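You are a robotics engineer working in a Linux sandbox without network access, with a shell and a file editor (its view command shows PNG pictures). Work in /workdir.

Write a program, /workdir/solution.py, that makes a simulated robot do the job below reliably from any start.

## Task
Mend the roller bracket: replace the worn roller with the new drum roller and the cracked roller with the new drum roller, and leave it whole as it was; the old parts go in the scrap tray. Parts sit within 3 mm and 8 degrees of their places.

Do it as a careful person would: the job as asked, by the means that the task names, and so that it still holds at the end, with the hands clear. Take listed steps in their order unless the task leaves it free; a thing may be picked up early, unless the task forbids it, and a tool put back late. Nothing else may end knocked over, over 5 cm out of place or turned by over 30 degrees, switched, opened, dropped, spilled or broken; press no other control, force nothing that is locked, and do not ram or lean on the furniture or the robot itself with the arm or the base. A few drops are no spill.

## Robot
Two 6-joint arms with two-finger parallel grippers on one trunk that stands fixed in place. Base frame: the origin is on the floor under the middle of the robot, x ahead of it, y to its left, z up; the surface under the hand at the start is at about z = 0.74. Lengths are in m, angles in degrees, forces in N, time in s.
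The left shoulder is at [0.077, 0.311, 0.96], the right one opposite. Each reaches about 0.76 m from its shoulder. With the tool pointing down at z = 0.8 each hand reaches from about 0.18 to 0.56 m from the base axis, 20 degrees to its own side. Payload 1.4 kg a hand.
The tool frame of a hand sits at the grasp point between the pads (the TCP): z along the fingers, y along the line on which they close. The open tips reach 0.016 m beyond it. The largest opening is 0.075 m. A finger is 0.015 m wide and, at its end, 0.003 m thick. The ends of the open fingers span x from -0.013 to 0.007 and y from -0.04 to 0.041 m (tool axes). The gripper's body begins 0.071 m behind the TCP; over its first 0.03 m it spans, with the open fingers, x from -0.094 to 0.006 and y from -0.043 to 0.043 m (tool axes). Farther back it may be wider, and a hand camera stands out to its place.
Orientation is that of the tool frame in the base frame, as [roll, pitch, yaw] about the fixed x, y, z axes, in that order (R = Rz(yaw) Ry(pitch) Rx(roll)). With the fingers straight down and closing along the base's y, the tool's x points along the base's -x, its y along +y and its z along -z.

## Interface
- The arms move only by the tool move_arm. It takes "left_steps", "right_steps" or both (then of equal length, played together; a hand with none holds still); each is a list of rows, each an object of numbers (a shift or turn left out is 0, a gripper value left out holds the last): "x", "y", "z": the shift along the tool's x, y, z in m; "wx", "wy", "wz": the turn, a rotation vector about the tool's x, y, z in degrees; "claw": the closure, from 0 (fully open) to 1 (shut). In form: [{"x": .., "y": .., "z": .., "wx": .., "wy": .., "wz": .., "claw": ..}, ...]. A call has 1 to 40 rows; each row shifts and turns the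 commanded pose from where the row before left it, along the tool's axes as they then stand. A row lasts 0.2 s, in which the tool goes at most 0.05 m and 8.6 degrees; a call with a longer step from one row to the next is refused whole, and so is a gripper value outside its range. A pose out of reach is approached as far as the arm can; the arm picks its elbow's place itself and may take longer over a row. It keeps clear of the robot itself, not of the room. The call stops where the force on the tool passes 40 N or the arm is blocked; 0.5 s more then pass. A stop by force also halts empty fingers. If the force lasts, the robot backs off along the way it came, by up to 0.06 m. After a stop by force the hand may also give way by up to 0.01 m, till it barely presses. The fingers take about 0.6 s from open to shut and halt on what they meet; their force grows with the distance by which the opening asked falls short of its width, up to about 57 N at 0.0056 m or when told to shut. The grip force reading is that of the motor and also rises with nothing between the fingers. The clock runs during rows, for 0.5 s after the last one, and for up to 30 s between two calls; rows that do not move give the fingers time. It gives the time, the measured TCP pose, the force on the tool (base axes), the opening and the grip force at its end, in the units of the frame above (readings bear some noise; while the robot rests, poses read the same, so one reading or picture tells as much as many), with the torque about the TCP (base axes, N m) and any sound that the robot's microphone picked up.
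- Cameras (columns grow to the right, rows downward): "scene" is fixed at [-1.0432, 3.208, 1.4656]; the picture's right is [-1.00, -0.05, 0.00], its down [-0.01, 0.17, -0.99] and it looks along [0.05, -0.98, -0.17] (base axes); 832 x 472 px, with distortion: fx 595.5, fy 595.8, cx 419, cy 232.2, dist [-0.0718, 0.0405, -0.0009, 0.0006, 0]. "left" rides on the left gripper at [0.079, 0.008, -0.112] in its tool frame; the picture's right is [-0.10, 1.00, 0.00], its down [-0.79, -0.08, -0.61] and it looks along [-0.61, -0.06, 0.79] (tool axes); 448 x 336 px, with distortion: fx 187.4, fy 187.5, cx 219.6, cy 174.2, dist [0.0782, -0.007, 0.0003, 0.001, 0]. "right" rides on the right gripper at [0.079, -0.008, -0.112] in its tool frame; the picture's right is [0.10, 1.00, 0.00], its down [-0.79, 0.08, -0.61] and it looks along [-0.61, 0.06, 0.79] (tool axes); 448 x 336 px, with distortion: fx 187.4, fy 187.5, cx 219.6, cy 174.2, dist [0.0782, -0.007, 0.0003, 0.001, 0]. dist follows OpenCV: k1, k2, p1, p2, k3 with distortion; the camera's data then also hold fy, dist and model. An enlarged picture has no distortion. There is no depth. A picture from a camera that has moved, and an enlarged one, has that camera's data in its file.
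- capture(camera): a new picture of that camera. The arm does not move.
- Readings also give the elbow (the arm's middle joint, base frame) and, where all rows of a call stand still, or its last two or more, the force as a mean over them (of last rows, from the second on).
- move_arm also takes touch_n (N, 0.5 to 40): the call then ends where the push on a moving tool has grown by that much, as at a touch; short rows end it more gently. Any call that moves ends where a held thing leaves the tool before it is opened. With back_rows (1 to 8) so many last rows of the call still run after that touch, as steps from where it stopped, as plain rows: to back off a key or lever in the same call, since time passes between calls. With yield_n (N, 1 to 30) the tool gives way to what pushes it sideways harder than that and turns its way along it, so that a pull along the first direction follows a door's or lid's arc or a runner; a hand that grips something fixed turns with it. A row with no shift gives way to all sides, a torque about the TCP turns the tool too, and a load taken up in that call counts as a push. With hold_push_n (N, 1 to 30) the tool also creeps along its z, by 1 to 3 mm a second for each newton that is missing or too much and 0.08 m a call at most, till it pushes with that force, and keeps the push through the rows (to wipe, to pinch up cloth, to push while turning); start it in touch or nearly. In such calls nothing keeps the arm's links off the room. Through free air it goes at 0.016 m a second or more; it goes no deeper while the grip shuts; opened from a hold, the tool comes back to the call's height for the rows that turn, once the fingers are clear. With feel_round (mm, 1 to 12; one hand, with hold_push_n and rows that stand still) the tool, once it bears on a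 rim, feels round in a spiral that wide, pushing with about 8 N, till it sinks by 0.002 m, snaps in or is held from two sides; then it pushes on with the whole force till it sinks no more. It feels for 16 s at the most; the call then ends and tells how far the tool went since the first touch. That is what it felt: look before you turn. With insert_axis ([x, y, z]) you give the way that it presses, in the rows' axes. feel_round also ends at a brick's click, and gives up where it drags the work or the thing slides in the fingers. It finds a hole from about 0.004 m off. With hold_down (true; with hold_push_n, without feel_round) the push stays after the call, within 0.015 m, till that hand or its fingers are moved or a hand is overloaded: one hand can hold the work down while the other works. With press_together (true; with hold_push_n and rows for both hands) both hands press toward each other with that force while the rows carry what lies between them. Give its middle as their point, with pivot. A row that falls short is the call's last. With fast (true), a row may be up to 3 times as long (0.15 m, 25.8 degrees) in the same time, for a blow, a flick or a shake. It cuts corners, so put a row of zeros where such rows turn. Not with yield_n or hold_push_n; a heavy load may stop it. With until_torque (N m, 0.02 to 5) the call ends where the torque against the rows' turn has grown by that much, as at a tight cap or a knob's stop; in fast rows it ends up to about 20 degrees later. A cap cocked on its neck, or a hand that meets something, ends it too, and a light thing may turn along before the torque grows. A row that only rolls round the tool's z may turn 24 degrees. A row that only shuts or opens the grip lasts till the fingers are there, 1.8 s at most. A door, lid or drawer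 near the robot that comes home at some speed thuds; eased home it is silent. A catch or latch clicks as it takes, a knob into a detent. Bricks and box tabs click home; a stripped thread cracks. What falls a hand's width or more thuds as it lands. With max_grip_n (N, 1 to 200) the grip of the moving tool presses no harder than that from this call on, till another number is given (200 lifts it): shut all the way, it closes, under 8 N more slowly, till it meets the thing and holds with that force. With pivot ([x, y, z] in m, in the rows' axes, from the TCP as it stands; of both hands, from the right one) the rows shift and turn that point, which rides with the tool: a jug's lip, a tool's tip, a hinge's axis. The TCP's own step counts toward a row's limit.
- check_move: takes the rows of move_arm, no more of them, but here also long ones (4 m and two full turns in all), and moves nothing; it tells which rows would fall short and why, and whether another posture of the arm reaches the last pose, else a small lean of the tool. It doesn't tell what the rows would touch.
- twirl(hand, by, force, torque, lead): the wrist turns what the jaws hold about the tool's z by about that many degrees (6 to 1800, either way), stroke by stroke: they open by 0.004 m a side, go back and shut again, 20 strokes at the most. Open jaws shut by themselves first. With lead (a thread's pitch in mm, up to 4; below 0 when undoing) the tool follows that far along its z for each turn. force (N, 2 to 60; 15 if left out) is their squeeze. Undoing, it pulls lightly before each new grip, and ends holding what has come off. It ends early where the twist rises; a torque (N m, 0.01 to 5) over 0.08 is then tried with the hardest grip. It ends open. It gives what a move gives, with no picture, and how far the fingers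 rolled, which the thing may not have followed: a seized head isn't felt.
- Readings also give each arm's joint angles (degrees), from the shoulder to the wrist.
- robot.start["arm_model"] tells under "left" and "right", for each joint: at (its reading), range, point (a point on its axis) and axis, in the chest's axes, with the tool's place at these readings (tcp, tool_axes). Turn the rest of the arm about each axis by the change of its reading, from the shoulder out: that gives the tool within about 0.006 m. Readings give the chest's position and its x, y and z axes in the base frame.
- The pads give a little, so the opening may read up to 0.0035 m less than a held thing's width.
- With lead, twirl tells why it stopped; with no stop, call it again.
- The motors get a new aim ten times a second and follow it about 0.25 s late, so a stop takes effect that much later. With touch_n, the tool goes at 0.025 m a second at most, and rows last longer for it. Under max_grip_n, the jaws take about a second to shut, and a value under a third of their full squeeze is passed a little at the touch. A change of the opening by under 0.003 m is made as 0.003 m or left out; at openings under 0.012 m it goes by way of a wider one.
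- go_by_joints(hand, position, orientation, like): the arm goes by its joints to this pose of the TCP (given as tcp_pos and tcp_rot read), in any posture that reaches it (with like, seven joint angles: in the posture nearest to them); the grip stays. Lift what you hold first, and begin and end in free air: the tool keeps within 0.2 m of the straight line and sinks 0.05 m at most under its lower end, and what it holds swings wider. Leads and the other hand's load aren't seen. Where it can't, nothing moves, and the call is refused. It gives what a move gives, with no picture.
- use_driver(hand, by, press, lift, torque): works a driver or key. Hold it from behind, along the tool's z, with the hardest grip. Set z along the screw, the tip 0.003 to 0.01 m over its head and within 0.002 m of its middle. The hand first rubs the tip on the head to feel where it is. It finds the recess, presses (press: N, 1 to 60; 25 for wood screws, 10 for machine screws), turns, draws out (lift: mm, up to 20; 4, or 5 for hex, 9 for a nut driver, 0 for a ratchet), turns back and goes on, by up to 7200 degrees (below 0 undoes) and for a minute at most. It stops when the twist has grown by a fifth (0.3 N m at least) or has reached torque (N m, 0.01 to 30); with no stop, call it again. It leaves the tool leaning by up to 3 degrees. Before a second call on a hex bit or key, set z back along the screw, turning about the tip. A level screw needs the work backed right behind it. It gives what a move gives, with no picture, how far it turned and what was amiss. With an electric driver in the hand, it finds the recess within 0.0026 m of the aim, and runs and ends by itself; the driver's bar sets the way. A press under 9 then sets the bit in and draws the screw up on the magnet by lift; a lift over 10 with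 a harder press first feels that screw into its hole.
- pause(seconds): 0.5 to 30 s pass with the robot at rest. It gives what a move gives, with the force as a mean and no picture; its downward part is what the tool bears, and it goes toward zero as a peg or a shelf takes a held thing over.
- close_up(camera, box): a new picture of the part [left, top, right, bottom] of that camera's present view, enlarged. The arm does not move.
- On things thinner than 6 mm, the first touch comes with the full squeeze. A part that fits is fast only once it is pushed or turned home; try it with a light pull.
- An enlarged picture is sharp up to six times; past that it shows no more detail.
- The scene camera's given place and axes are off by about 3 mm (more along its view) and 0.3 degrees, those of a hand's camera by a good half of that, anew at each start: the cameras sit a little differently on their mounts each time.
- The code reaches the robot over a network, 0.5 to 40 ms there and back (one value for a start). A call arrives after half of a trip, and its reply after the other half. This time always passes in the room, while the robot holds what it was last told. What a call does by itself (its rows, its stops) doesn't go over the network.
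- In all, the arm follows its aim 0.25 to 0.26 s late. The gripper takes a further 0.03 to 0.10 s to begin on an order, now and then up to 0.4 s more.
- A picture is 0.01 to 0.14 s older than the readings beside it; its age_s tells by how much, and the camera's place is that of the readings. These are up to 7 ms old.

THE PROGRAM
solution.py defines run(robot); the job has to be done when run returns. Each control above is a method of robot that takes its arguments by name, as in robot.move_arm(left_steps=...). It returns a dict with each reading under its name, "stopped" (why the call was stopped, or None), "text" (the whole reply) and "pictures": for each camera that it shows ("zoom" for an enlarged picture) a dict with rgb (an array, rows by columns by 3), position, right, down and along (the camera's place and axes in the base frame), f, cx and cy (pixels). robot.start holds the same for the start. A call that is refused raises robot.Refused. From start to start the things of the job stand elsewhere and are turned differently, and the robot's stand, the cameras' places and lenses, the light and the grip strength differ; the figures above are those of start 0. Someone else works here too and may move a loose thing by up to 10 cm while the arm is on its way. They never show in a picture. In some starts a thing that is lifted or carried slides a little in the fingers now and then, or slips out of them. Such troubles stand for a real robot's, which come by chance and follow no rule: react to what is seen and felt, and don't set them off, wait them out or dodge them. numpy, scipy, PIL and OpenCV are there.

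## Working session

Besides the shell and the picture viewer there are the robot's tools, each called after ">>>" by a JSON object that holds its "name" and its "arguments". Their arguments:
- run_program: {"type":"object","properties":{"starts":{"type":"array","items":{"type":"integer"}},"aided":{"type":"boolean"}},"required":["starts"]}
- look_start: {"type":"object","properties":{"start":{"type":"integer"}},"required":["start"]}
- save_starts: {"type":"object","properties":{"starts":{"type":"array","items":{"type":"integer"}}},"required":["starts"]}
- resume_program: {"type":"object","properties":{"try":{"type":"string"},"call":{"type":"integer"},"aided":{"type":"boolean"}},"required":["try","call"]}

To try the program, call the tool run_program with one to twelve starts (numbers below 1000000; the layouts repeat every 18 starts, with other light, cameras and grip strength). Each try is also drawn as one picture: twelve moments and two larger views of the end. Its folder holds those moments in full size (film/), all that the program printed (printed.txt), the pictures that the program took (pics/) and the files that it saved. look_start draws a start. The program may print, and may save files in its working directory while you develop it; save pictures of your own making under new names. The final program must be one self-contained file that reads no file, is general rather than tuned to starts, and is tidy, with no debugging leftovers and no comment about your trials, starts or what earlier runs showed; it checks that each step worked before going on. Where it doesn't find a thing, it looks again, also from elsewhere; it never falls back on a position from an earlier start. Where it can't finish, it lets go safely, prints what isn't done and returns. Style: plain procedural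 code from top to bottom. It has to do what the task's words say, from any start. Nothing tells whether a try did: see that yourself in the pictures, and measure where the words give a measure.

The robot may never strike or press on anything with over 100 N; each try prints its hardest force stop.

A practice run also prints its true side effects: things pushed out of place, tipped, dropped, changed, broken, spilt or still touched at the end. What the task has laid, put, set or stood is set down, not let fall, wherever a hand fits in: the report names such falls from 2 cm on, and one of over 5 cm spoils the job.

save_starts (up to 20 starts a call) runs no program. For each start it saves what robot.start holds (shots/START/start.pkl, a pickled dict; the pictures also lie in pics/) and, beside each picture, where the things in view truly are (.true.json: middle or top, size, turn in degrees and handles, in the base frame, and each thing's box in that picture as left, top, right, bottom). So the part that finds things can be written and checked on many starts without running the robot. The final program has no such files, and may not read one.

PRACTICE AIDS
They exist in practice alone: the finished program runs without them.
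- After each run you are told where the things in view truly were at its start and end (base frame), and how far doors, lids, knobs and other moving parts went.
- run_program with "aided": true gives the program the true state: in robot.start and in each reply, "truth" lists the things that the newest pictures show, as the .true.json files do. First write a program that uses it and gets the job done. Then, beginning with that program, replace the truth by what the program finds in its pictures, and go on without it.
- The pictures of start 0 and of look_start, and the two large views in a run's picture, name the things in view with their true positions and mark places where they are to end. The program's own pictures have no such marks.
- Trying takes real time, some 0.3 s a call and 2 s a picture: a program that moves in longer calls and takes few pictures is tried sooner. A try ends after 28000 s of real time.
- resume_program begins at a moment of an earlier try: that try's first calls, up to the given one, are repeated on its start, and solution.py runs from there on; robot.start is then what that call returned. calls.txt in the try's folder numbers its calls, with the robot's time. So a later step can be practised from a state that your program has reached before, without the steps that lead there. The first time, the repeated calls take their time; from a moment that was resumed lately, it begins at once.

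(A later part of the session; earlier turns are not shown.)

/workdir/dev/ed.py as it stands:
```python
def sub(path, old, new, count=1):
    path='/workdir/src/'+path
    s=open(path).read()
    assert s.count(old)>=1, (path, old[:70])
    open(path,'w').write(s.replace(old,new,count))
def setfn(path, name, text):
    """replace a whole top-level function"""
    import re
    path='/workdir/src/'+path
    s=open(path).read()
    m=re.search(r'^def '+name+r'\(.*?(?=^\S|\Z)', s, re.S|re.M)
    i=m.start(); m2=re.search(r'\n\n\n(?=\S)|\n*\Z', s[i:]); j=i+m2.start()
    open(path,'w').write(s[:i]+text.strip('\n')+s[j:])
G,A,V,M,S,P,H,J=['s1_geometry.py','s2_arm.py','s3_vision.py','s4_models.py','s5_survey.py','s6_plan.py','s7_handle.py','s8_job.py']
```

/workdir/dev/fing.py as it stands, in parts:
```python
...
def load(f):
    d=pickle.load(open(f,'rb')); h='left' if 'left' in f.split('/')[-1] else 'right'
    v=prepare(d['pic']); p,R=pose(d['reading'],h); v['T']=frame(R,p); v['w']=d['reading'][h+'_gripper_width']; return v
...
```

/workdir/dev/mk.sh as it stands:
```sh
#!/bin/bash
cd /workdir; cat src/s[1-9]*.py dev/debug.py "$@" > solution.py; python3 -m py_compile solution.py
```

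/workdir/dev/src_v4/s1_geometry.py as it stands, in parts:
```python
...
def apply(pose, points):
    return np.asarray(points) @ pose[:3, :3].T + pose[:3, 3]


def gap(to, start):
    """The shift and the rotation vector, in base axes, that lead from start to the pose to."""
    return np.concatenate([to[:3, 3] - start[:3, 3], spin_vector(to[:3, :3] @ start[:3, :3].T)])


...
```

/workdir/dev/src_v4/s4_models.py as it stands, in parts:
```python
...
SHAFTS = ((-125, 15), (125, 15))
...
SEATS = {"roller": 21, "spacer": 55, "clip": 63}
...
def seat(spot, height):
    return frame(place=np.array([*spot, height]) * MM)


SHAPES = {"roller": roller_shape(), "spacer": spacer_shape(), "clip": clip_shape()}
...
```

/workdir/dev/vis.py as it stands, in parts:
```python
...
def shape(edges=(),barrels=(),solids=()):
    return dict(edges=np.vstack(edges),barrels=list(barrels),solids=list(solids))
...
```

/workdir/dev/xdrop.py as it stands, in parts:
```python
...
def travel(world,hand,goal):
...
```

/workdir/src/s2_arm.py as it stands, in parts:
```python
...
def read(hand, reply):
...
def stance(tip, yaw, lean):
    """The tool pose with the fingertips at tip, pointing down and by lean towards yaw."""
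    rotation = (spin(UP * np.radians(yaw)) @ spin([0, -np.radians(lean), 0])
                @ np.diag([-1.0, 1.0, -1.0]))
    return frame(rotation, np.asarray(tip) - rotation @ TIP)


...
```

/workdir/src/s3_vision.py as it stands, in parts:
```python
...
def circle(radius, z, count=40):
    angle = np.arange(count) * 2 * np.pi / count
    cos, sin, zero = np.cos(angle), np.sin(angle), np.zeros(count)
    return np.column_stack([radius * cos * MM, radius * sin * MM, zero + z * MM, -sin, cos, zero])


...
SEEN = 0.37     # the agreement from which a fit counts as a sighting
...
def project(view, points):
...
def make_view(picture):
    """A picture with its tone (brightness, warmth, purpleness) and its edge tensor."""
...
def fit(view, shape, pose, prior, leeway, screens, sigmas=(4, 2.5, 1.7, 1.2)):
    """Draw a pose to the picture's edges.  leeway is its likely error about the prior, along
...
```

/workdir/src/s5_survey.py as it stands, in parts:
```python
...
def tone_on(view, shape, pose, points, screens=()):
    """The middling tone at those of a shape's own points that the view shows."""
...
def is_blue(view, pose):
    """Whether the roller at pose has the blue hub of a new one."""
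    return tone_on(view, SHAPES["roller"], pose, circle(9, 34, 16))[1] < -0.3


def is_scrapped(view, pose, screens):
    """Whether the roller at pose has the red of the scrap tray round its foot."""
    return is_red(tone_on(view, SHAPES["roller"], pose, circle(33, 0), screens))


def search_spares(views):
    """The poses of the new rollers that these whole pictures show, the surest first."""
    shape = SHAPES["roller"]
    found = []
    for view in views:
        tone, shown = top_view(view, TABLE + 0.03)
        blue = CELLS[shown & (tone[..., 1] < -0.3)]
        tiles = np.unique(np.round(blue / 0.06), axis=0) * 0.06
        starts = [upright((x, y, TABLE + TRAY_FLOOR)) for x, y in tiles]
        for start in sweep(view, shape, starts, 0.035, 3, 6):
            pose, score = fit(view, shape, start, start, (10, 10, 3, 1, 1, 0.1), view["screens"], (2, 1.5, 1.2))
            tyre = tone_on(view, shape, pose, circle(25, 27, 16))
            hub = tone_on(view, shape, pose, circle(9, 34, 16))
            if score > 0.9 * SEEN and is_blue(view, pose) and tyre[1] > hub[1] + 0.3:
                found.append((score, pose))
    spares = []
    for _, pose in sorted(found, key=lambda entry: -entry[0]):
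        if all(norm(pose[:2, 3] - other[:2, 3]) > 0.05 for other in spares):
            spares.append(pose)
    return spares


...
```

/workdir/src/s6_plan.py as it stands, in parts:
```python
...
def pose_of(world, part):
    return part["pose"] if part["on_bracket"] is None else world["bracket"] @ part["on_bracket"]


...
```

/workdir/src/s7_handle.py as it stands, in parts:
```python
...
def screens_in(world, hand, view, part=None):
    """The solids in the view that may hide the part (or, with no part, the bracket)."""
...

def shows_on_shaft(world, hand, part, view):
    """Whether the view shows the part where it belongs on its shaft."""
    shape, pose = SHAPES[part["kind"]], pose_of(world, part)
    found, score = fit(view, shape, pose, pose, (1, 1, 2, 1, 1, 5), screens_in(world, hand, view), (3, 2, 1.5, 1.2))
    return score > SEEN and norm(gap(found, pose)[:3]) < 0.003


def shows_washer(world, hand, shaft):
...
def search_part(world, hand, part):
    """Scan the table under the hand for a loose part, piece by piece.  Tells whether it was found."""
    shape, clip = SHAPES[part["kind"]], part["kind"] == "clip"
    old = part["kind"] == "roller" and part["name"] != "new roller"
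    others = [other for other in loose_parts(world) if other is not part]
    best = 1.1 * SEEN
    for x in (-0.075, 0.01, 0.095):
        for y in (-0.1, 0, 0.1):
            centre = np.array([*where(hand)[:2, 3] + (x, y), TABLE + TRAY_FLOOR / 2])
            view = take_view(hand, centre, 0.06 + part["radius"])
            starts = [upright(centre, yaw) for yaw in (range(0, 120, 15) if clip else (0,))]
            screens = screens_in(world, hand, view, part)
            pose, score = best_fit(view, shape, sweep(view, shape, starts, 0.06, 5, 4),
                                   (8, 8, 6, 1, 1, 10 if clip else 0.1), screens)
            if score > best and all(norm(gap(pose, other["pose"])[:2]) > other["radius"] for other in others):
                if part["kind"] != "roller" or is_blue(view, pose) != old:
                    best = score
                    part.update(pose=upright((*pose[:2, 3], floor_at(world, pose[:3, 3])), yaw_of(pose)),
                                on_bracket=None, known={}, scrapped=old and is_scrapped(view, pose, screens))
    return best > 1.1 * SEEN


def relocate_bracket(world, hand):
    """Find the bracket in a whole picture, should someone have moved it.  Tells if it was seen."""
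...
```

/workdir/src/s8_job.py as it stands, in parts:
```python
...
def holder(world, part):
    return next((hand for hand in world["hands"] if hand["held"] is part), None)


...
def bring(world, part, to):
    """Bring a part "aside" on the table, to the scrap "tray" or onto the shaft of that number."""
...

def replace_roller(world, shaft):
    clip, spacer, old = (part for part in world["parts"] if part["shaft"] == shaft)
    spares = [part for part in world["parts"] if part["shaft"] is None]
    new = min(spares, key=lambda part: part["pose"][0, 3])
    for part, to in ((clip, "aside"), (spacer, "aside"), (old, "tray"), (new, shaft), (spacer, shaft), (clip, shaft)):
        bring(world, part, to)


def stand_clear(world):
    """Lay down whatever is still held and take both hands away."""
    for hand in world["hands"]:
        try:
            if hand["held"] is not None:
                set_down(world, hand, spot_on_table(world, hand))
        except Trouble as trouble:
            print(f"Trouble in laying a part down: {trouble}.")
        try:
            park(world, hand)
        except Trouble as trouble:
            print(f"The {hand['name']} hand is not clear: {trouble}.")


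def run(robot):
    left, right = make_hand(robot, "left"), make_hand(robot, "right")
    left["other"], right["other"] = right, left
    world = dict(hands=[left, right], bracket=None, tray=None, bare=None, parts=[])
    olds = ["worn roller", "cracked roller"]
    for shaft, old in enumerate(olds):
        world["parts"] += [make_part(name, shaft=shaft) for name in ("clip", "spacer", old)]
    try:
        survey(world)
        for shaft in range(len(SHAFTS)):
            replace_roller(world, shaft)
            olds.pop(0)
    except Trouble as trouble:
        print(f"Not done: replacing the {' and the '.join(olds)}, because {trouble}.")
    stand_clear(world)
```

View /workdir/runs/033_start47/film.png

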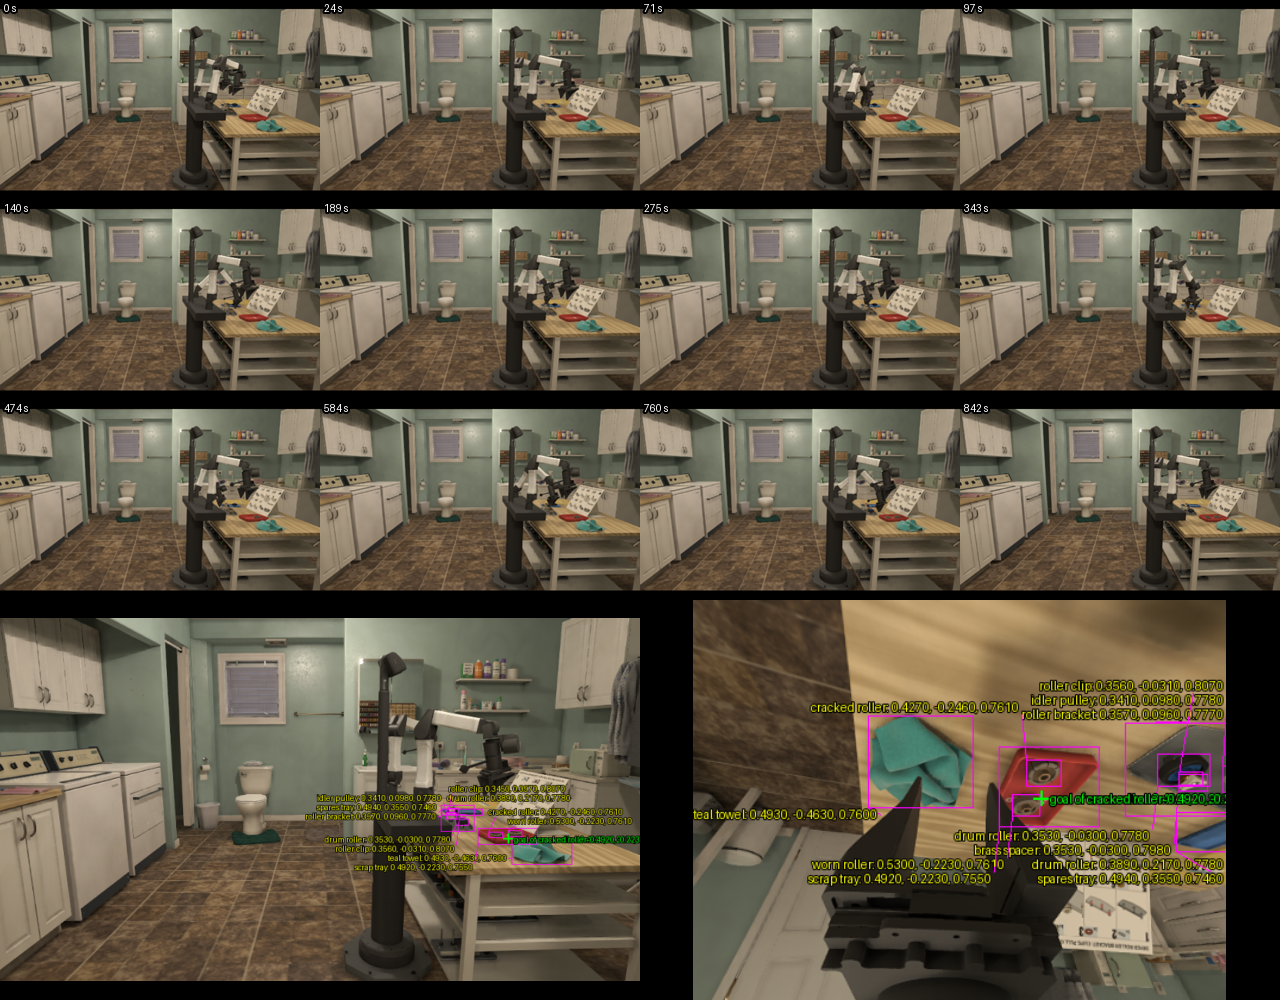

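```bash
cd /workdir && python3 - <<'E'
import pickle,glob,json
for d in sorted(glob.glob('shots/*'),key=lambda s:int(s.split('/')[1])):
    S=pickle.load(open(d+'/start.pkl','rb'))
    f=glob.glob(d+'/**/*right.true.json',recursive=True)
    T=json.load(open(f[0])); T=T if isinstance(T,list) else T.get('things',T)
    n=[t['name'] for t in T]
    print(d,S['left_tcp_pos'],S['right_tcp_pos'],S['right_tcp_rot'],n.count('roller clip'),n.count('brass spacer'))
E
cat dev/sum.sh dev/odd.py
```

```text
shots/0 [0.2627, 0.4649, 0.9644] [0.298, -0.1452, 1.0148] [178.8, -0.1, -179.1] 3 3
shots/1 [0.2307, 0.5021, 0.9648] [0.2583, -0.0799, 0.9921] [178.8, -0.1, -178.9] 2 2
shots/2 [0.2704, 0.4561, 1.0073] [0.3018, -0.1365, 0.9669] [178.6, 0.0, -179.2] 3 3
shots/3 [0.2578, 0.0963, 1.0] [0.2976, -0.1487, 0.967] [178.7, -0.1, -179.4] 3 3
shots/4 [0.2971, 0.1561, 0.9678] [0.2641, -0.0791, 1.0004] [-179.9, 1.1, -179.2] 3 3
shots/5 [0.2658, 0.4553, 0.9862] [0.3093, -0.122, 0.969] [178.8, 0.3, -179.1] 3 3
shots/6 [0.2634, 0.4565, 0.9651] [0.3492, -0.1912, 0.9669] [-179.2, 1.1, -179.2] 3 3
shots/7 [0.2642, 0.455, 0.9642] [0.2896, -0.1662, 0.9926] [178.9, 0.1, -179.4] 3 3
shots/8 [0.2842, 0.4204, 0.965] [0.3394, -0.2721, 0.9671] [179.0, 0.5, -179.8] 3 3
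shots/9 [0.3022, 0.1443, 1.0047] [0.315, -0.1007, 0.968] [178.8, -0.3, -179.1] 3 3
shots/10 [0.2751, 0.2831, 0.9662] [0.2707, -0.0323, 0.9686] [179.6, 0.7, -178.7] 3 3
shots/11 [0.3344, 0.2144, 0.9673] [0.311, -0.1213, 0.9677] [179.3, 0.6, -179.3] 3 3
shots/12 [0.2485, 0.4785, 1.0166] [0.3214, -0.0941, 0.9685] [-179.9, 0.9, -178.9] 3 3
shots/13 [0.2937, 0.1585, 1.02] [0.3115, -0.1127, 0.9684] [179.1, 0.0, -179.1] 3 3
shots/14 [0.2542, 0.4767, 0.9656] [0.3079, -0.1222, 0.9894] [178.7, -0.1, -178.9] 3 3
shots/15 [0.2709, 0.4485, 0.9646] [0.251, -0.4729, 1.0189] [-179.4, -0.8, 179.2] 3 3
shots/16 [0.3327, 0.2138, 0.9878] [0.3189, -0.0913, 0.9688] [179.0, 0.0, -179.1] 3 3
shots/17 [0.2525, 0.4737, 0.9644] [0.3014, -0.1373, 0.968] [179.0, -0.1, -179.0] 3 3
#!/bin/bash
# one line per try: troubles and rounds
for d in "$@"; do echo "== $d $(grep -E '^calls' $d/printed.txt) rounds: $(awk '/^# advance/{if(n)printf "%d ",n; n=0} / W$/{n++} END{if(n)printf "%d",n}' $d/printed.txt) washer: $(grep '  washer' $d/printed.txt | awk '{printf "%s ",substr($2,1,1)}') relay: $(grep -c 'relay' $d/printed.txt)"; grep -E -A1 'Trying|Not done|Trouble|not clear|Error' $d/printed.txt | grep -v '^--' | cut -c1-150 | head -${N:-8}; done
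import re,sys
import numpy as np
for d in sys.argv[1:]:
    out=[]; stage=''
    for l in open(d+'/printed.txt'):
        if l.startswith('# '): stage=' '.join(l.split()[2:5]).replace(' call','')
        m=re.match(r'\s+v(\d+) (held|loose|bracket) ([\d.]+)/\d+ d=\[(.*?)\] r=\[(.*?)\]',l)
        if m:
            dd=np.array(m.group(4).split(),float); r=np.array(m.group(5).split(),float)
            if (m.group(2)=='held' and (np.linalg.norm(dd)>4.5 or np.linalg.norm(r)>4)) or (m.group(2)!='held' and np.linalg.norm(dd)>24): out.append(f"   {stage}: {l.strip()}")
    print(d); print('\n'.join(out[:6]),end='\n' if out else '')
```

```bash
cd /workdir && cp -r src dev/src_v5 && python3 - <<'E'
import sys; sys.path.insert(0,'dev')
from ed import *
sub(S,'''def is_scrapped(view, pose, screens):''','''def has_its_colour(view, part, pose, screens):
    """Whether what lies at pose is coloured like the part: a spacer is brass, a new roller's hub blue."""
    if part["kind"] == "spacer":
        return tone_on(view, SHAPES["spacer"], pose, circle(10, 7), screens)[2] < -0.22
    return part["kind"] == "clip" or is_blue(view, pose) == (part["name"] == "new roller")


def is_scrapped(view, pose, screens):''')
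setfn(H,'shows_on_shaft','''
def shows_on_shaft(world, hand, part, view):
    """Whether the view shows the part where it belongs on its shaft."""
    pose, screens = pose_of(world, part), screens_in(world, hand, view)
    found, score = fit(view, SHAPES[part["kind"]], pose, pose, (1, 1, 2, 1, 1, 5), screens, (3, 2, 1.5, 1.2))
    return score > 1.1 * SEEN and norm(gap(found, pose)[:3]) < 0.003 and has_its_colour(view, part, found, screens)
''')
sub(H,'''                if part["kind"] != "roller" or is_blue(view, pose) != old:
''','''                if has_its_colour(view, part, pose, screens):
''')
setfn(J,'replace_roller','''
def replace_roller(world, shaft):
    """Strip a shaft and build it up again with a new roller, even if the old one gets lost."""
    clip, spacer, old = (part for part in world["parts"] if part["shaft"] == shaft)
    spares = [part for part in world["parts"] if part["shaft"] is None]
    new = min(spares, key=lambda part: part["pose"][0, 3])
    for part in (clip, spacer):
        bring(world, part, "aside")
    try:
        bring(world, old, "tray")
    except Trouble:
        if old["on_bracket"] is not None or holder(world, old) is not None:
            raise
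        print(f"Not done: the {old['name']} is off its shaft, but was not seen in the scrap tray.")
    for part in (new, spacer, clip):
        bring(world, part, shaft)
''')
sub(J,'''def run(robot):''','''def looks_whole(world, hand):
    """Whether a last look from high above shows the bracket as it should be."""
    with suppress(Trouble):
        travel(world, hand, stance((0.3, hand["side"] * 0.12, 0.97), 0, 0))
        return relocate_bracket(world, hand)
    return False


def run(robot):''')
sub(J,'''    stand_clear(world)
''' if False else '''because {trouble}.")
    stand_clear(world)''','''because {trouble}.")
    stand_clear(world)
    if not olds and not looks_whole(world, right):
        print("Not sure: the last look did not show the bracket whole.")''')
E
tail -45 src/s8_job.py
cat > dev/t_col.py <<'E'
import re
exec(open('dev/lib.py').read())
import collections
R=collections.defaultdict(list)
for d in sorted(glob.glob('runs/03[0-9]_*')):
    part=None
    for l in open(d+'/printed.txt'):
        m=re.match(r'# (advance|recover) (.*?) (aside|tray|0|1|True|False) call',l)
        if m: part=m.group(2)
        m=re.match(r'\s+v(\d+) (onshaft|loose|search_part) ([\d.]+)',l)
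        if m and float(m.group(3))>0.5 and part!='clip':
            n=int(m.group(1)); what=m.group(2)
            D=pickle.load(open(f"{d}/v{n:03d}_{'bracket' if what=='onshaft' else what}.pkl",'rb')); v=make_view(D['view']); kind=part.split()[-1]
            pose=D['pose']
            if what=='onshaft':
                c=np.array(v['rgb'].shape[1::-1])/2
                sh=min((0,1),key=lambda i:norm(project(v,apply(D['pose']@seat(SHAFTS[i],35),np.zeros(3)))-c))
                pose=D['pose']@seat(SHAFTS[sh],SEATS[kind])
                pose=fit(v,SHAPES[kind],pose,pose,(1,1,2,1,1,5),D['screens'],(3,2,1.5,1.2))[0]
            t=tone_on(v,SHAPES['spacer'],pose,circle(10,7),D['screens'])[2] if kind=='spacer' else tone_on(v,SHAPES['roller'],pose,circle(9,34,16))[1]
            R[part,what].append((round(float(t),2),d[5:],n))
for k,r in R.items():
    r.sort(); print(k,len(r),r[0],r[-2:])
E
python3 dev/t_col.py
```

```text
            raise
        print(f"Not done: the {old['name']} is off its shaft, but was not seen in the scrap tray.")
    for part in (new, spacer, clip):
        bring(world, part, shaft)


def stand_clear(world):
    """Lay down whatever is still held and take both hands away."""
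    for hand in world["hands"]:
        try:
            if hand["held"] is not None:
                set_down(world, hand, spot_on_table(world, hand))
        except Trouble as trouble:
            print(f"Trouble in laying a part down: {trouble}.")
        try:
            park(world, hand)
        except Trouble as trouble:
            print(f"The {hand['name']} hand is not clear: {trouble}.")


def looks_whole(world, hand):
    """Whether a last look from high above shows the bracket as it should be."""
    with suppress(Trouble):
        travel(world, hand, stance((0.3, hand["side"] * 0.12, 0.97), 0, 0))
        return relocate_bracket(world, hand)
    return False


def run(robot):
    left, right = make_hand(robot, "left"), make_hand(robot, "right")
    left["other"], right["other"] = right, left
    world = dict(hands=[left, right], bracket=None, tray=None, bare=None, parts=[])
    olds = ["worn roller", "cracked roller"]
    for shaft, old in enumerate(olds):
        world["parts"] += [make_part(name, shaft=shaft) for name in ("clip", "spacer", old)]
    try:
        survey(world)
        for shaft in range(len(SHAFTS)):
            replace_roller(world, shaft)
            olds.pop(0)
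    except Trouble as trouble:
        print(f"Not done: replacing the {' and the '.join(olds)}, because {trouble}.")
    stand_clear(world)
    if not olds and not looks_whole(world, right):
        print("Not sure: the last look did not show the bracket whole.")
('spacer', 'loose') 147 (-0.53, '032_start55', 440) [(-0.4, '032_start56', 379), (-0.39, '030_start44', 174)]
('worn roller', 'loose') 83 (0.55, '030_start45', 138) [(0.86, '033_start60', 144), (0.86, '033_start60', 146)]
('new roller', 'loose') 119 (-1.47, '030_start45', 142) [(-0.23, '032_start55', 404), (-0.12, '030_start44', 354)]
('new roller', 'onshaft') 36 (-1.41, '030_start45', 174) [(-0.88, '033_start54', 464), (-0.72, '033_start47', 462)]
('spacer', 'onshaft') 34 (-0.49, '032_start55', 256) [(-0.38, '030_start44', 198), (-0.38, '032_start56', 402)]
('cracked roller', 'loose') 22 (0.59, '030_start50', 327) [(0.85, '033_start60', 460), (0.85, '033_start61', 468)]
('cracked roller', 'search_part') 57 (0.66, '033_start51', 364) [(0.82, '030_start46', 422), (0.82, '033_start61', 457)]
('worn roller', 'onshaft') 2 (0.67, '030_start49', 121) [(0.67, '030_start49', 121), (0.74, '033_start47', 137)]
('worn roller', 'search_part') 12 (0.69, '033_start51', 127) [(0.79, '032_start47', 226), (0.87, '033_start60', 175)]
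('spacer', 'search_part') 1 (-0.45, '033_start59', 323) [(-0.45, '033_start59', 323)]
```

```bash
cd /workdir && python3 - <<'E'
import sys; sys.path.insert(0,'dev')
from ed import *
setfn(S,'is_blue','''
def hub_warmth(view, pose):
    """The warmth of the hub of the roller at pose: a new one's is blue, an old one's brown."""
    return tone_on(view, SHAPES["roller"], pose, circle(9, 34, 16))[1]
''')
setfn(S,'has_its_colour','''
def has_its_colour(view, part, pose, screens):
    """Whether what lies at pose is coloured like the part.  A spacer is of brass."""
    if part["kind"] == "spacer":
        return tone_on(view, SHAPES["spacer"], pose, circle(10, 7), screens)[2] < -0.22
    return part["kind"] == "clip" or (hub_warmth(view, pose) < 0.15) == (part["name"] == "new roller")
''')
sub(S,'''            tyre = tone_on(view, shape, pose, circle(25, 27, 16))
            hub = tone_on(view, shape, pose, circle(9, 34, 16))
            if score > 0.9 * SEEN and is_blue(view, pose) and tyre[1] > hub[1] + 0.3:
''','''            tyre = tone_on(view, shape, pose, circle(25, 27, 16))[1]
            if score > 0.9 * SEEN and hub_warmth(view, pose) < np.minimum(tyre, 0) - 0.3:
''')
E
grep -n is_blue src/*.py; cat dev/t_tray.py | head -30; dev/mk.sh; python3 -c "import solution"; timeout 500 python3 dev/t_tray.py 2>&1 | tail -22
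```

```text
exec(open('/workdir/dev/lib.py').read())
import json
from PIL import Image
for d in sorted(glob.glob('/workdir/runs/011_*')):
    H,V,L=load_survey(d)
    H['left']['other'],H['right']['other']=H['right'],H['left']
    world=dict(hands=[H['left'],H['right']],bracket=None,tray=None,bare=None,parts=[])
    for shaft,old in enumerate(['worn roller','cracked roller']): world['parts']+=[make_part(n,shaft=shaft) for n in('clip','spacer',old)]
    m=take_stock(world,[(H[n],v) for n in H for v in V[n]]); t=world['tray']
    tr=[x for x in L if x['name'].startswith('scrap')]
    v=V['right'][1]; tone,shown=top_view(v,TABLE+0.004); ins=np.all(np.abs(apply(inv(t),np.dstack([CELLS,np.full(CELLS.shape[:2],TABLE)]))[...,:2])<TRAY_SIZE/2-0.02,-1)&shown
    print(d[-7:],m,t[:2,3]*1000,round(yaw_of(t)),[(x.get('centre',x.get('top'))[:2],x['yaw']+90) for x in tr[:1]],'wood',wood_tone(v),wood_tone(V['left'][1]),'tray',np.percentile(tone[ins],[50],axis=0).ravel() if ins.any() else '')
start18 None [ 495. -240.] -2 [([0.5, -0.235], 1.0)] wood [ 4.93  0.54 -0.13] [ 4.95  0.5  -0.16] tray [4.64 1.28 0.73]
start19 None [ 630. -170.] -6 [([0.616, -0.175], -5.0)] wood [ 4.94  0.77 -0.12] [ 5.    0.73 -0.12] tray [4.61 1.51 0.75]
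start20 None [ 610. -250.] 6 [([0.595, -0.26], 3.0)] wood [ 5.15  0.68 -0.13] [ 5.07  0.67 -0.14] tray [4.8  1.45 0.71]
start22 None [ 590. -255.] -4 [([0.592, -0.25], -4.0)] wood [ 4.83  0.67 -0.12] [ 4.99  0.61 -0.11] tray [4.5  1.42 0.73]
start23 None [ 520. -285.] 2 [([0.525, -0.286], 4.0)] wood [ 4.92  0.71 -0.12] [ 5.08  0.68 -0.12] tray [4.64 1.45 0.74]
start24 None [ 490. -245.] 8 [([0.491, -0.241], 8.0)] wood [ 4.85  0.59 -0.14] [ 5.03  0.6  -0.15] tray [4.55 1.33 0.72]
start26 None [ 495. -295.] -2 [([0.495, -0.3], 0.0)] wood [ 4.97  0.69 -0.11] [ 4.88  0.81 -0.1 ] tray [4.69 1.47 0.73]
start27 None [ 545. -195.] 10 [([0.545, -0.188], 11.0)] wood [ 5.05  0.7  -0.15] [ 5.08  0.65 -0.14] tray [4.74 1.45 0.72]
start28 None [ 500. -120.] -6 [([0.497, -0.129], -8.0)] wood [ 5.04  0.64 -0.09] [ 5.12  0.65 -0.1 ] tray [4.22 1.41 0.74]
start33 None [ 495. -245.] -2 [([0.495, -0.25], 0.0)] wood [ 5.11  0.66 -0.1 ] [ 5.05  0.6  -0.15] tray [4.8  1.44 0.74]
start34 None [ 500. -195.] -2 [([0.495, -0.2], 0.0)] wood [ 5.01  0.6  -0.12] [ 4.89  0.69 -0.11] tray [4.66 1.34 0.74]
start35 None [ 490. -235.] 2 [([0.493, -0.236], 3.0)] wood [ 5.09  0.66 -0.13] [ 5.06  0.7  -0.12] tray [4.79 1.41 0.72]
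```

>>> {"name": "run_program", "arguments": {"starts": [72,73,74,75,76,77,78,79,80,81,82,83]}}

```text
start 72: the program ran to its end; ended at 719 s after 483 calls; force stops 0; side effects: none; picture: runs/034_start72/film.png
truly, at the start (base frame, m): roller bracket middle [0.467, 0.048, 0.777], turned -107.0 degrees; drum roller middle [0.448, 0.305, 0.761], turned -90.0 degrees; brass spacer middle [0.518, 0.163, 0.798], turned -107.0 degrees; idler pulley middle [0.453, 0.052, 0.778], turned -107.0 degrees; brass spacer middle [0.453, 0.052, 0.798], turned -107.0 degrees; drum roller middle [0.542, 0.305, 0.761], turned -90.0 degrees; brass spacer middle [0.445, -0.076, 0.798], turned -107.0 degrees; roller clip middle [0.521, 0.162, 0.807], turned -107.0 degrees; roller clip middle [0.456, 0.051, 0.807], turned -107.0 degrees; roller clip middle [0.448, -0.077, 0.807], turned -107.0 degrees; worn roller middle [0.518, 0.163, 0.778], turned -107.0 degrees; cracked roller middle [0.445, -0.076, 0.778], turned -107.0 degrees; scrap top [0.5, -0.235, 0.744], turned -89.0 degrees; scrap tray middle [0.5, -0.235, 0.755], turned -89.0 degrees; spares tray middle [0.495, 0.305, 0.746], turned -90.0 degrees
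truly, at the end (base frame, m): roller bracket middle [0.467, 0.047, 0.777], turned -107.0 degrees; drum roller middle [0.518, 0.163, 0.778], turned -119.0 degrees; brass spacer middle [0.518, 0.162, 0.798], turned -108.0 degrees; idler pulley middle [0.452, 0.052, 0.778], turned -107.0 degrees; brass spacer middle [0.452, 0.052, 0.798], turned -107.0 degrees; thrust washer middle [0.445, -0.076, 0.759], turned -106.0 degrees; drum roller middle [0.445, -0.077, 0.778], turned -139.0 degrees; brass spacer middle [0.445, -0.077, 0.798], turned -109.0 degrees; roller clip middle [0.521, 0.162, 0.807], turned -106.0 degrees; roller clip middle [0.456, 0.051, 0.807], turned -107.0 degrees; roller clip middle [0.448, -0.077, 0.807], turned -106.0 degrees; worn roller middle [0.537, -0.237, 0.761], turned -175.0 degrees; cracked roller middle [0.453, -0.24, 0.761], turned -108.0 degrees; scrap top [0.5, -0.235, 0.744], turned -89.0 degrees; scrap tray middle [0.5, -0.235, 0.755], turned -89.0 degrees; spares tray middle [0.495, 0.305, 0.746], turned -90.0 degrees
                                                                                                                                                                                                                                                                                                                                                                                                                                                                                                                                                                                                                                                                                                                                                                                                                                                                                                                                                                                                                                                                                                                                                                                                                                                                                                                                                                            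                                                                                                                                                                                                                                                                                                                                                                                                                                                                                                                                                                                                                                                                                                                                                                                                                                                                                                                                                                                                                                                                                                                                                                                                   
calls 483 real 2720

start 73: the program ran to its end; ended at 704 s after 466 calls; force stops 0; side effects: none; picture: runs/034_start73/film.png
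truly, at the start (base frame, m): roller bracket middle [0.479, 0.143, 0.777], turned -114.0 degrees; drum roller middle [0.548, 0.405, 0.761], turned -90.0 degrees; brass spacer middle [0.543, 0.251, 0.798], turned -114.0 degrees; idler pulley middle [0.464, 0.15, 0.778], turned -114.0 degrees; brass spacer middle [0.464, 0.15, 0.798], turned -114.0 degrees; drum roller middle [0.642, 0.405, 0.761], turned -90.0 degrees; brass spacer middle [0.441, 0.023, 0.798], turned -114.0 degrees; roller clip middle [0.546, 0.25, 0.807], turned -114.0 degrees; roller clip middle [0.467, 0.148, 0.807], turned -114.0 degrees; roller clip middle [0.444, 0.022, 0.807], turned -114.0 degrees; worn roller middle [0.543, 0.251, 0.778], turned -114.0 degrees; cracked roller middle [0.441, 0.023, 0.778], turned -114.0 degrees; scrap top [0.616, -0.175, 0.744], turned -95.0 degrees; teal towel middle [0.593, -0.413, 0.76], its own corners [[0.514, -0.43, 0.743], [0.619, -0.337, 0.744], [0.729, -0.436, 0.743], [0.53, -0.512, 0.745]], 31% lying open; soap dish middle [0.387, 0.301, 0.59], turned -90.0 degrees; spares tray middle [0.595, 0.405, 0.746], turned -90.0 degrees
truly, at the end (base frame, m): roller bracket middle [0.478, 0.144, 0.777], turned -114.0 degrees; drum roller middle [0.542, 0.252, 0.778], turned -103.0 degrees; brass spacer middle [0.542, 0.252, 0.798], turned -112.0 degrees; idler pulley middle [0.464, 0.15, 0.778], turned -114.0 degrees; brass spacer middle [0.464, 0.15, 0.798], turned -114.0 degrees; drum roller middle [0.441, 0.024, 0.778], turned -133.0 degrees; brass spacer middle [0.441, 0.024, 0.798], turned -109.0 degrees; roller clip middle [0.545, 0.251, 0.807], turned -114.0 degrees; roller clip middle [0.467, 0.149, 0.807], turned -114.0 degrees; roller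 clip middle [0.444, 0.022, 0.807], turned -113.0 degrees; worn roller middle [0.631, -0.176, 0.761], turned 180.0 degrees; cracked roller middle [0.553, -0.165, 0.761], turned -121.0 degrees; scrap top [0.616, -0.175, 0.744], turned -95.0 degrees; blue thread cone middle [0.395, -0.071, 0.627], turned -90.0 degrees; scrap tray middle [0.616, -0.175, 0.755], turned -95.0 degrees; spares tray middle [0.595, 0.406, 0.746], turned -90.0 degrees
                                                                                                                                                                                                                                                                                                                                                                                                                                                                                                                                                                                                                                                                                                                                                                                                                                                                                                                                                                                                                                                                                                                                                                                                                                                                                                                                                                                                                                                                                                                                                                                                                                                                                                                                                                                                                                                                                                                                                                                                                                  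                                                                                                                                                                                                                                                                                                                                                                                                                                                                                                                                             
calls 466 real 2655

start 74: the program ran to its end; ended at 759 s after 483 calls; force stops 0; side effects: none; picture: runs/034_start74/film.png
truly, at the start (base frame, m): roller bracket middle [0.477, 0.026, 0.777], turned -81.0 degrees; drum roller middle [0.555, 0.31, 0.761], turned -88.0 degrees; brass spacer middle [0.471, 0.151, 0.798], turned -81.0 degrees; idler pulley middle [0.462, 0.023, 0.778], turned -81.0 degrees; brass spacer middle [0.462, 0.023, 0.798], turned -81.0 degrees; drum roller middle [0.649, 0.313, 0.761], turned -88.0 degrees; brass spacer middle [0.511, -0.096, 0.798], turned -81.0 degrees; roller clip middle [0.475, 0.152, 0.807], turned -81.0 degrees; roller clip middle [0.465, 0.024, 0.807], turned -81.0 degrees; roller clip middle [0.515, -0.095, 0.807], turned -81.0 degrees; worn roller middle [0.471, 0.151, 0.778], turned -81.0 degrees; cracked roller middle [0.511, -0.096, 0.778], turned -81.0 degrees; scrap top [0.595, -0.26, 0.744], turned -87.0 degrees; teal towel middle [0.593, -0.513, 0.76], its own corners [[0.514, -0.53, 0.743], [0.618, -0.437, 0.744], [0.729, -0.537, 0.743], [0.53, -0.612, 0.745]], 31% lying open
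truly, at the end (base frame, m): roller bracket middle [0.474, 0.026, 0.777], turned -81.0 degrees; drum roller middle [0.468, 0.152, 0.778], turned -107.0 degrees; brass spacer middle [0.468, 0.152, 0.798], turned -81.0 degrees; idler pulley middle [0.459, 0.024, 0.778], turned -79.0 degrees; brass spacer middle [0.459, 0.024, 0.798], turned -80.0 degrees; thrust washer middle [0.509, -0.095, 0.759], turned -90.0 degrees; drum roller middle [0.509, -0.095, 0.778], turned -117.0 degrees; brass spacer middle [0.509, -0.094, 0.798], turned -71.0 degrees; roller clip middle [0.471, 0.153, 0.807], turned -81.0 degrees; roller clip middle [0.462, 0.024, 0.807], turned -81.0 degrees; roller clip middle [0.512, -0.094, 0.807], turned -79.0 degrees; worn roller middle [0.617, -0.251, 0.761], turned -122.0 degrees; cracked roller middle [0.541, -0.259, 0.761], turned -104.0 degrees; scrap top [0.595, -0.26, 0.744], turned -87.0 degrees; scrap tray middle [0.595, -0.26, 0.755], turned -87.0 degrees; spares tray middle [0.602, 0.312, 0.746], turned -88.0 degrees
                                                                                                                                                                                                                                                                                                                                                                                                                                                                                                                                                                                                                                                                                                                                                                                                                                                                                                                                                                                                                                                                                                                                                                                                                                                                                                                                                                                  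                                                                                                                                                                                                                                                                                                                                                                                                                                                                                                                                                                                                                                                                                                                                                                                                                                                                                                                                                                                                                                                                                                                                                                                             
calls 483 real 3162

start 75: the program ran to its end; ended at 686 s after 449 calls; force stops 0; side effects: none; picture: runs/034_start75/film.png
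truly, at the start (base frame, m): roller bracket middle [0.403, 0.027, 0.777], turned -59.0 degrees; drum roller middle [0.499, 0.298, 0.761], turned -90.0 degrees; brass spacer middle [0.352, 0.142, 0.798], turned -59.0 degrees; idler pulley middle [0.39, 0.019, 0.778], turned -59.0 degrees; brass spacer middle [0.39, 0.019, 0.798], turned -59.0 degrees; drum roller middle [0.593, 0.299, 0.761], turned -90.0 degrees; brass spacer middle [0.48, -0.073, 0.798], turned -59.0 degrees; roller clip middle [0.355, 0.144, 0.807], turned -59.0 degrees; roller clip middle [0.393, 0.021, 0.807], turned -59.0 degrees; roller clip middle [0.483, -0.071, 0.807], turned -59.0 degrees; worn roller middle [0.352, 0.142, 0.778], turned -59.0 degrees; cracked roller middle [0.48, -0.073, 0.778], turned -59.0 degrees; scrap top [0.545, -0.25, 0.744], turned -90.0 degrees; scrap tray middle [0.545, -0.25, 0.755], turned -90.0 degrees; spares tray middle [0.546, 0.298, 0.746], turned -90.0 degrees
truly, at the end (base frame, m): roller bracket middle [0.403, 0.027, 0.777], turned -59.0 degrees; drum roller middle [0.351, 0.142, 0.778], turned -101.0 degrees; brass spacer middle [0.351, 0.141, 0.798], turned -50.0 degrees; idler pulley middle [0.389, 0.019, 0.778], turned -59.0 degrees; brass spacer middle [0.389, 0.019, 0.798], turned -59.0 degrees; thrust washer middle [0.479, -0.074, 0.759], turned -62.0 degrees; drum roller middle [0.479, -0.074, 0.778], turned -116.0 degrees; brass spacer middle [0.479, -0.074, 0.798], turned -69.0 degrees; roller clip middle [0.354, 0.143, 0.807], turned -60.0 degrees; roller clip middle [0.392, 0.02, 0.807], turned -59.0 degrees; roller clip middle [0.482, -0.072, 0.807], turned -61.0 degrees; worn roller middle [0.584, -0.244, 0.761], turned -108.0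 degrees; cracked roller middle [0.505, -0.248, 0.761], turned -79.0 degrees; scrap top [0.545, -0.25, 0.744], turned -90.0 degrees; scrap tray middle [0.545, -0.25, 0.755], turned -90.0 degrees; spares tray middle [0.543, 0.298, 0.746], turned -88.0 degrees
                                                                                                                                                                                                                                                                                                                                                                                                                                                                                                                                                                                                                                                                                                                                                                                                                                                                                                                                                                                                                                                                                                                                                                                                                                                                                                                                                                                                                                                                                                                                                                                                                                                                                                                                                                                                                                                                                                                                                                                                                                                                                                                                                                                                                             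                                                                                                                                                                                                                                                                                                                                                  
calls 449 real 2747

start 76: the program ran to its end; ended at 799 s after 519 calls; force stops 0; side effects: none; picture: runs/034_start76/film.png
truly, at the start (base frame, m): roller bracket middle [0.474, 0.112, 0.777], turned -39.0 degrees; drum roller middle [0.558, 0.358, 0.761], turned -86.0 degrees; brass spacer middle [0.387, 0.203, 0.798], turned -39.0 degrees; idler pulley middle [0.464, 0.1, 0.778], turned -39.0 degrees; brass spacer middle [0.464, 0.1, 0.798], turned -39.0 degrees; drum roller middle [0.652, 0.364, 0.761], turned -86.0 degrees; brass spacer middle [0.58, 0.044, 0.798], turned -39.0 degrees; roller clip middle [0.389, 0.205, 0.807], turned -39.0 degrees; roller clip middle [0.466, 0.103, 0.807], turned -39.0 degrees; roller clip middle [0.582, 0.046, 0.807], turned -39.0 degrees; worn roller middle [0.387, 0.203, 0.778], turned -39.0 degrees; cracked roller middle [0.58, 0.044, 0.778], turned -39.0 degrees; blue thread cone middle [0.395, -0.121, 0.627], turned -90.0 degrees; scrap tray middle [0.592, -0.25, 0.755], turned -94.0 degrees; soap dish middle [0.387, 0.251, 0.59], turned -90.0 degrees; cone holder middle [0.395, -0.209, 0.594], turned -90.0 degrees
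truly, at the end (base frame, m): roller bracket middle [0.474, 0.112, 0.777], turned -39.0 degrees; drum roller middle [0.387, 0.202, 0.778], turned -96.0 degrees; brass spacer middle [0.387, 0.203, 0.798], turned -26.0 degrees; idler pulley middle [0.464, 0.1, 0.778], turned -38.0 degrees; brass spacer middle [0.464, 0.1, 0.798], turned -39.0 degrees; drum roller middle [0.58, 0.043, 0.778], turned -147.0 degrees; brass spacer middle [0.58, 0.043, 0.798], turned -72.0 degrees; roller clip middle [0.389, 0.205, 0.807], turned -38.0 degrees; roller clip middle [0.466, 0.102, 0.807], turned -39.0 degrees; roller clip middle [0.582, 0.046, 0.807], turned -38.0 degrees; worn roller middle [0.615, -0.257, 0.761], turned -133.0 degrees; cracked roller middle [0.536, -0.246, 0.761], turned -59.0 degrees; scrap top [0.592, -0.25, 0.744], turned -94.0 degrees; blue thread cone middle [0.395, -0.121, 0.627], turned -90.0 degrees; scrap tray middle [0.592, -0.25, 0.755], turned -94.0 degrees; cone holder middle [0.395, -0.209, 0.594], turned -90.0 degrees
                                                                                                                                                                                                                                                                                                                                                                                                                                                                                                                                                                                                                                                                                                                                                                                                                                                                                                                                                                                                                                                                                                                                                                                                                                                                                                                                                                                         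                                                                                                                                                                                                                                                                                                                                                                                                                                                                                                                                                                                                                                                                                                                                                                                                                                                                                                                                                                                                                                                                                                                                                                                      
calls 519 real 2876

start 77: the program ran to its end; ended at 711 s after 467 calls; force stops 0; side effects: none; picture: runs/034_start77/film.png
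truly, at the start (base frame, m): roller bracket middle [0.393, 0.041, 0.777], turned -124.0 degrees; drum roller middle [0.453, 0.307, 0.761], turned -92.0 degrees; brass spacer middle [0.476, 0.136, 0.798], turned -124.0 degrees; idler pulley middle [0.381, 0.049, 0.778], turned -124.0 degrees; brass spacer middle [0.381, 0.049, 0.798], turned -124.0 degrees; drum roller middle [0.547, 0.304, 0.761], turned -92.0 degrees; brass spacer middle [0.335, -0.071, 0.798], turned -124.0 degrees; roller clip middle [0.479, 0.134, 0.807], turned -124.0 degrees; roller clip middle [0.383, 0.048, 0.807], turned -124.0 degrees; roller clip middle [0.338, -0.073, 0.807], turned -124.0 degrees; worn roller middle [0.476, 0.136, 0.778], turned -124.0 degrees; cracked roller middle [0.335, -0.071, 0.778], turned -124.0 degrees; scrap top [0.525, -0.286, 0.744], turned -86.0 degrees; spares tray middle [0.5, 0.305, 0.746], turned -92.0 degrees; guest tray middle [0.405, 0.02, 0.59], turned -90.0 degrees; scrap tray middle [0.525, -0.286, 0.755], turned -86.0 degrees
truly, at the end (base frame, m): roller bracket middle [0.394, 0.041, 0.777], turned -124.0 degrees; drum roller middle [0.476, 0.136, 0.778], turned -109.0 degrees; brass spacer middle [0.476, 0.135, 0.798], turned -123.0 degrees; idler pulley middle [0.38, 0.049, 0.778], turned -125.0 degrees; brass spacer middle [0.381, 0.049, 0.798], turned -125.0 degrees; thrust washer middle [0.335, -0.071, 0.759], turned -126.0 degrees; drum roller middle [0.335, -0.071, 0.778], turned -139.0 degrees; brass spacer middle [0.335, -0.071, 0.798], turned -126.0 degrees; roller clip middle [0.479, 0.134, 0.807], turned -123.0 degrees; roller clip middle [0.384, 0.047, 0.807], turned -124.0 degrees; roller clip middle [0.338, -0.073,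 0.807], turned -125.0 degrees; worn roller middle [0.56, -0.293, 0.761], turned 113.0 degrees; cracked roller middle [0.48, -0.293, 0.761], turned -138.0 degrees; scrap top [0.525, -0.286, 0.744], turned -86.0 degrees; scrap tray middle [0.525, -0.286, 0.755], turned -86.0 degrees; spares tray middle [0.5, 0.306, 0.746], turned -92.0 degrees
                                                                                                                                                                                                                                                                                                                                                                                                                                                                                                                                                                                                                                                                                                                                                                                                                                                                                                                                                                                                                                                                                                                                                                                                                                                                                                                                                                                                                                                                                                                                                                                                                                                                                                                                                                                                                                                                                                                                                                                                                                                                                                                                       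                                                                                                                                                                                                                                                                                                                                                                                                                                        
calls 467 real 2828

start 78: the program ran to its end; ended at 739 s after 484 calls; force stops 0; side effects: none; picture: runs/034_start78/film.png
truly, at the start (base frame, m): roller bracket middle [0.469, 0.038, 0.777], turned -94.0 degrees; drum roller middle [0.452, 0.312, 0.761], turned -93.0 degrees; brass spacer middle [0.492, 0.162, 0.798], turned -94.0 degrees; idler pulley middle [0.453, 0.039, 0.778], turned -94.0 degrees; brass spacer middle [0.453, 0.039, 0.798], turned -94.0 degrees; drum roller middle [0.546, 0.307, 0.761], turned -93.0 degrees; brass spacer middle [0.474, -0.088, 0.798], turned -94.0 degrees; roller clip middle [0.495, 0.162, 0.807], turned -94.0 degrees; roller clip middle [0.456, 0.039, 0.807], turned -94.0 degrees; roller clip middle [0.478, -0.088, 0.807], turned -94.0 degrees; worn roller middle [0.492, 0.162, 0.778], turned -94.0 degrees; cracked roller middle [0.474, -0.088, 0.778], turned -94.0 degrees; scrap top [0.491, -0.241, 0.744], turned -82.0 degrees; scrap tray middle [0.491, -0.241, 0.755], turned -82.0 degrees; spares tray middle [0.499, 0.31, 0.746], turned -93.0 degrees
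truly, at the end (base frame, m): roller bracket middle [0.467, 0.038, 0.777], turned -93.0 degrees; drum roller middle [0.489, 0.162, 0.778], turned -127.0 degrees; brass spacer middle [0.489, 0.162, 0.798], turned -102.0 degrees; idler pulley middle [0.451, 0.04, 0.778], turned -93.0 degrees; brass spacer middle [0.451, 0.039, 0.798], turned -93.0 degrees; thrust washer middle [0.474, -0.087, 0.759], turned -93.0 degrees; drum roller middle [0.474, -0.088, 0.778], turned -137.0 degrees; brass spacer middle [0.474, -0.088, 0.798], turned -92.0 degrees; roller clip middle [0.492, 0.162, 0.807], turned -95.0 degrees; roller clip middle [0.455, 0.039, 0.807], turned -93.0 degrees; roller clip middle [0.478, -0.087, 0.807], turned -92.0 degrees; worn roller middle [0.529, -0.238, 0.761], turned -159.0 degrees; cracked roller middle [0.449, -0.244, 0.761], turned -129.0 degrees; scrap top [0.491, -0.241, 0.744], turned -82.0 degrees; scrap tray middle [0.491, -0.241, 0.755], turned -82.0 degrees; spares tray middle [0.499, 0.309, 0.746], turned -93.0 degrees
                                                                                                                                                                                                                                                                                                                                                                                                                                                                                                                                                                                                                                                                                                                                                                                                                                                                                                                                                                                                                                                                                                                                                                                                                                                                                                                                                                                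                                                                                                                                                                                                                                                                                                                                                                                                                                                                                                                                                                                                                                                                                                                                                                                                                                                                                                                                                                                                                                                                                                                                                                                               
calls 484 real 2890

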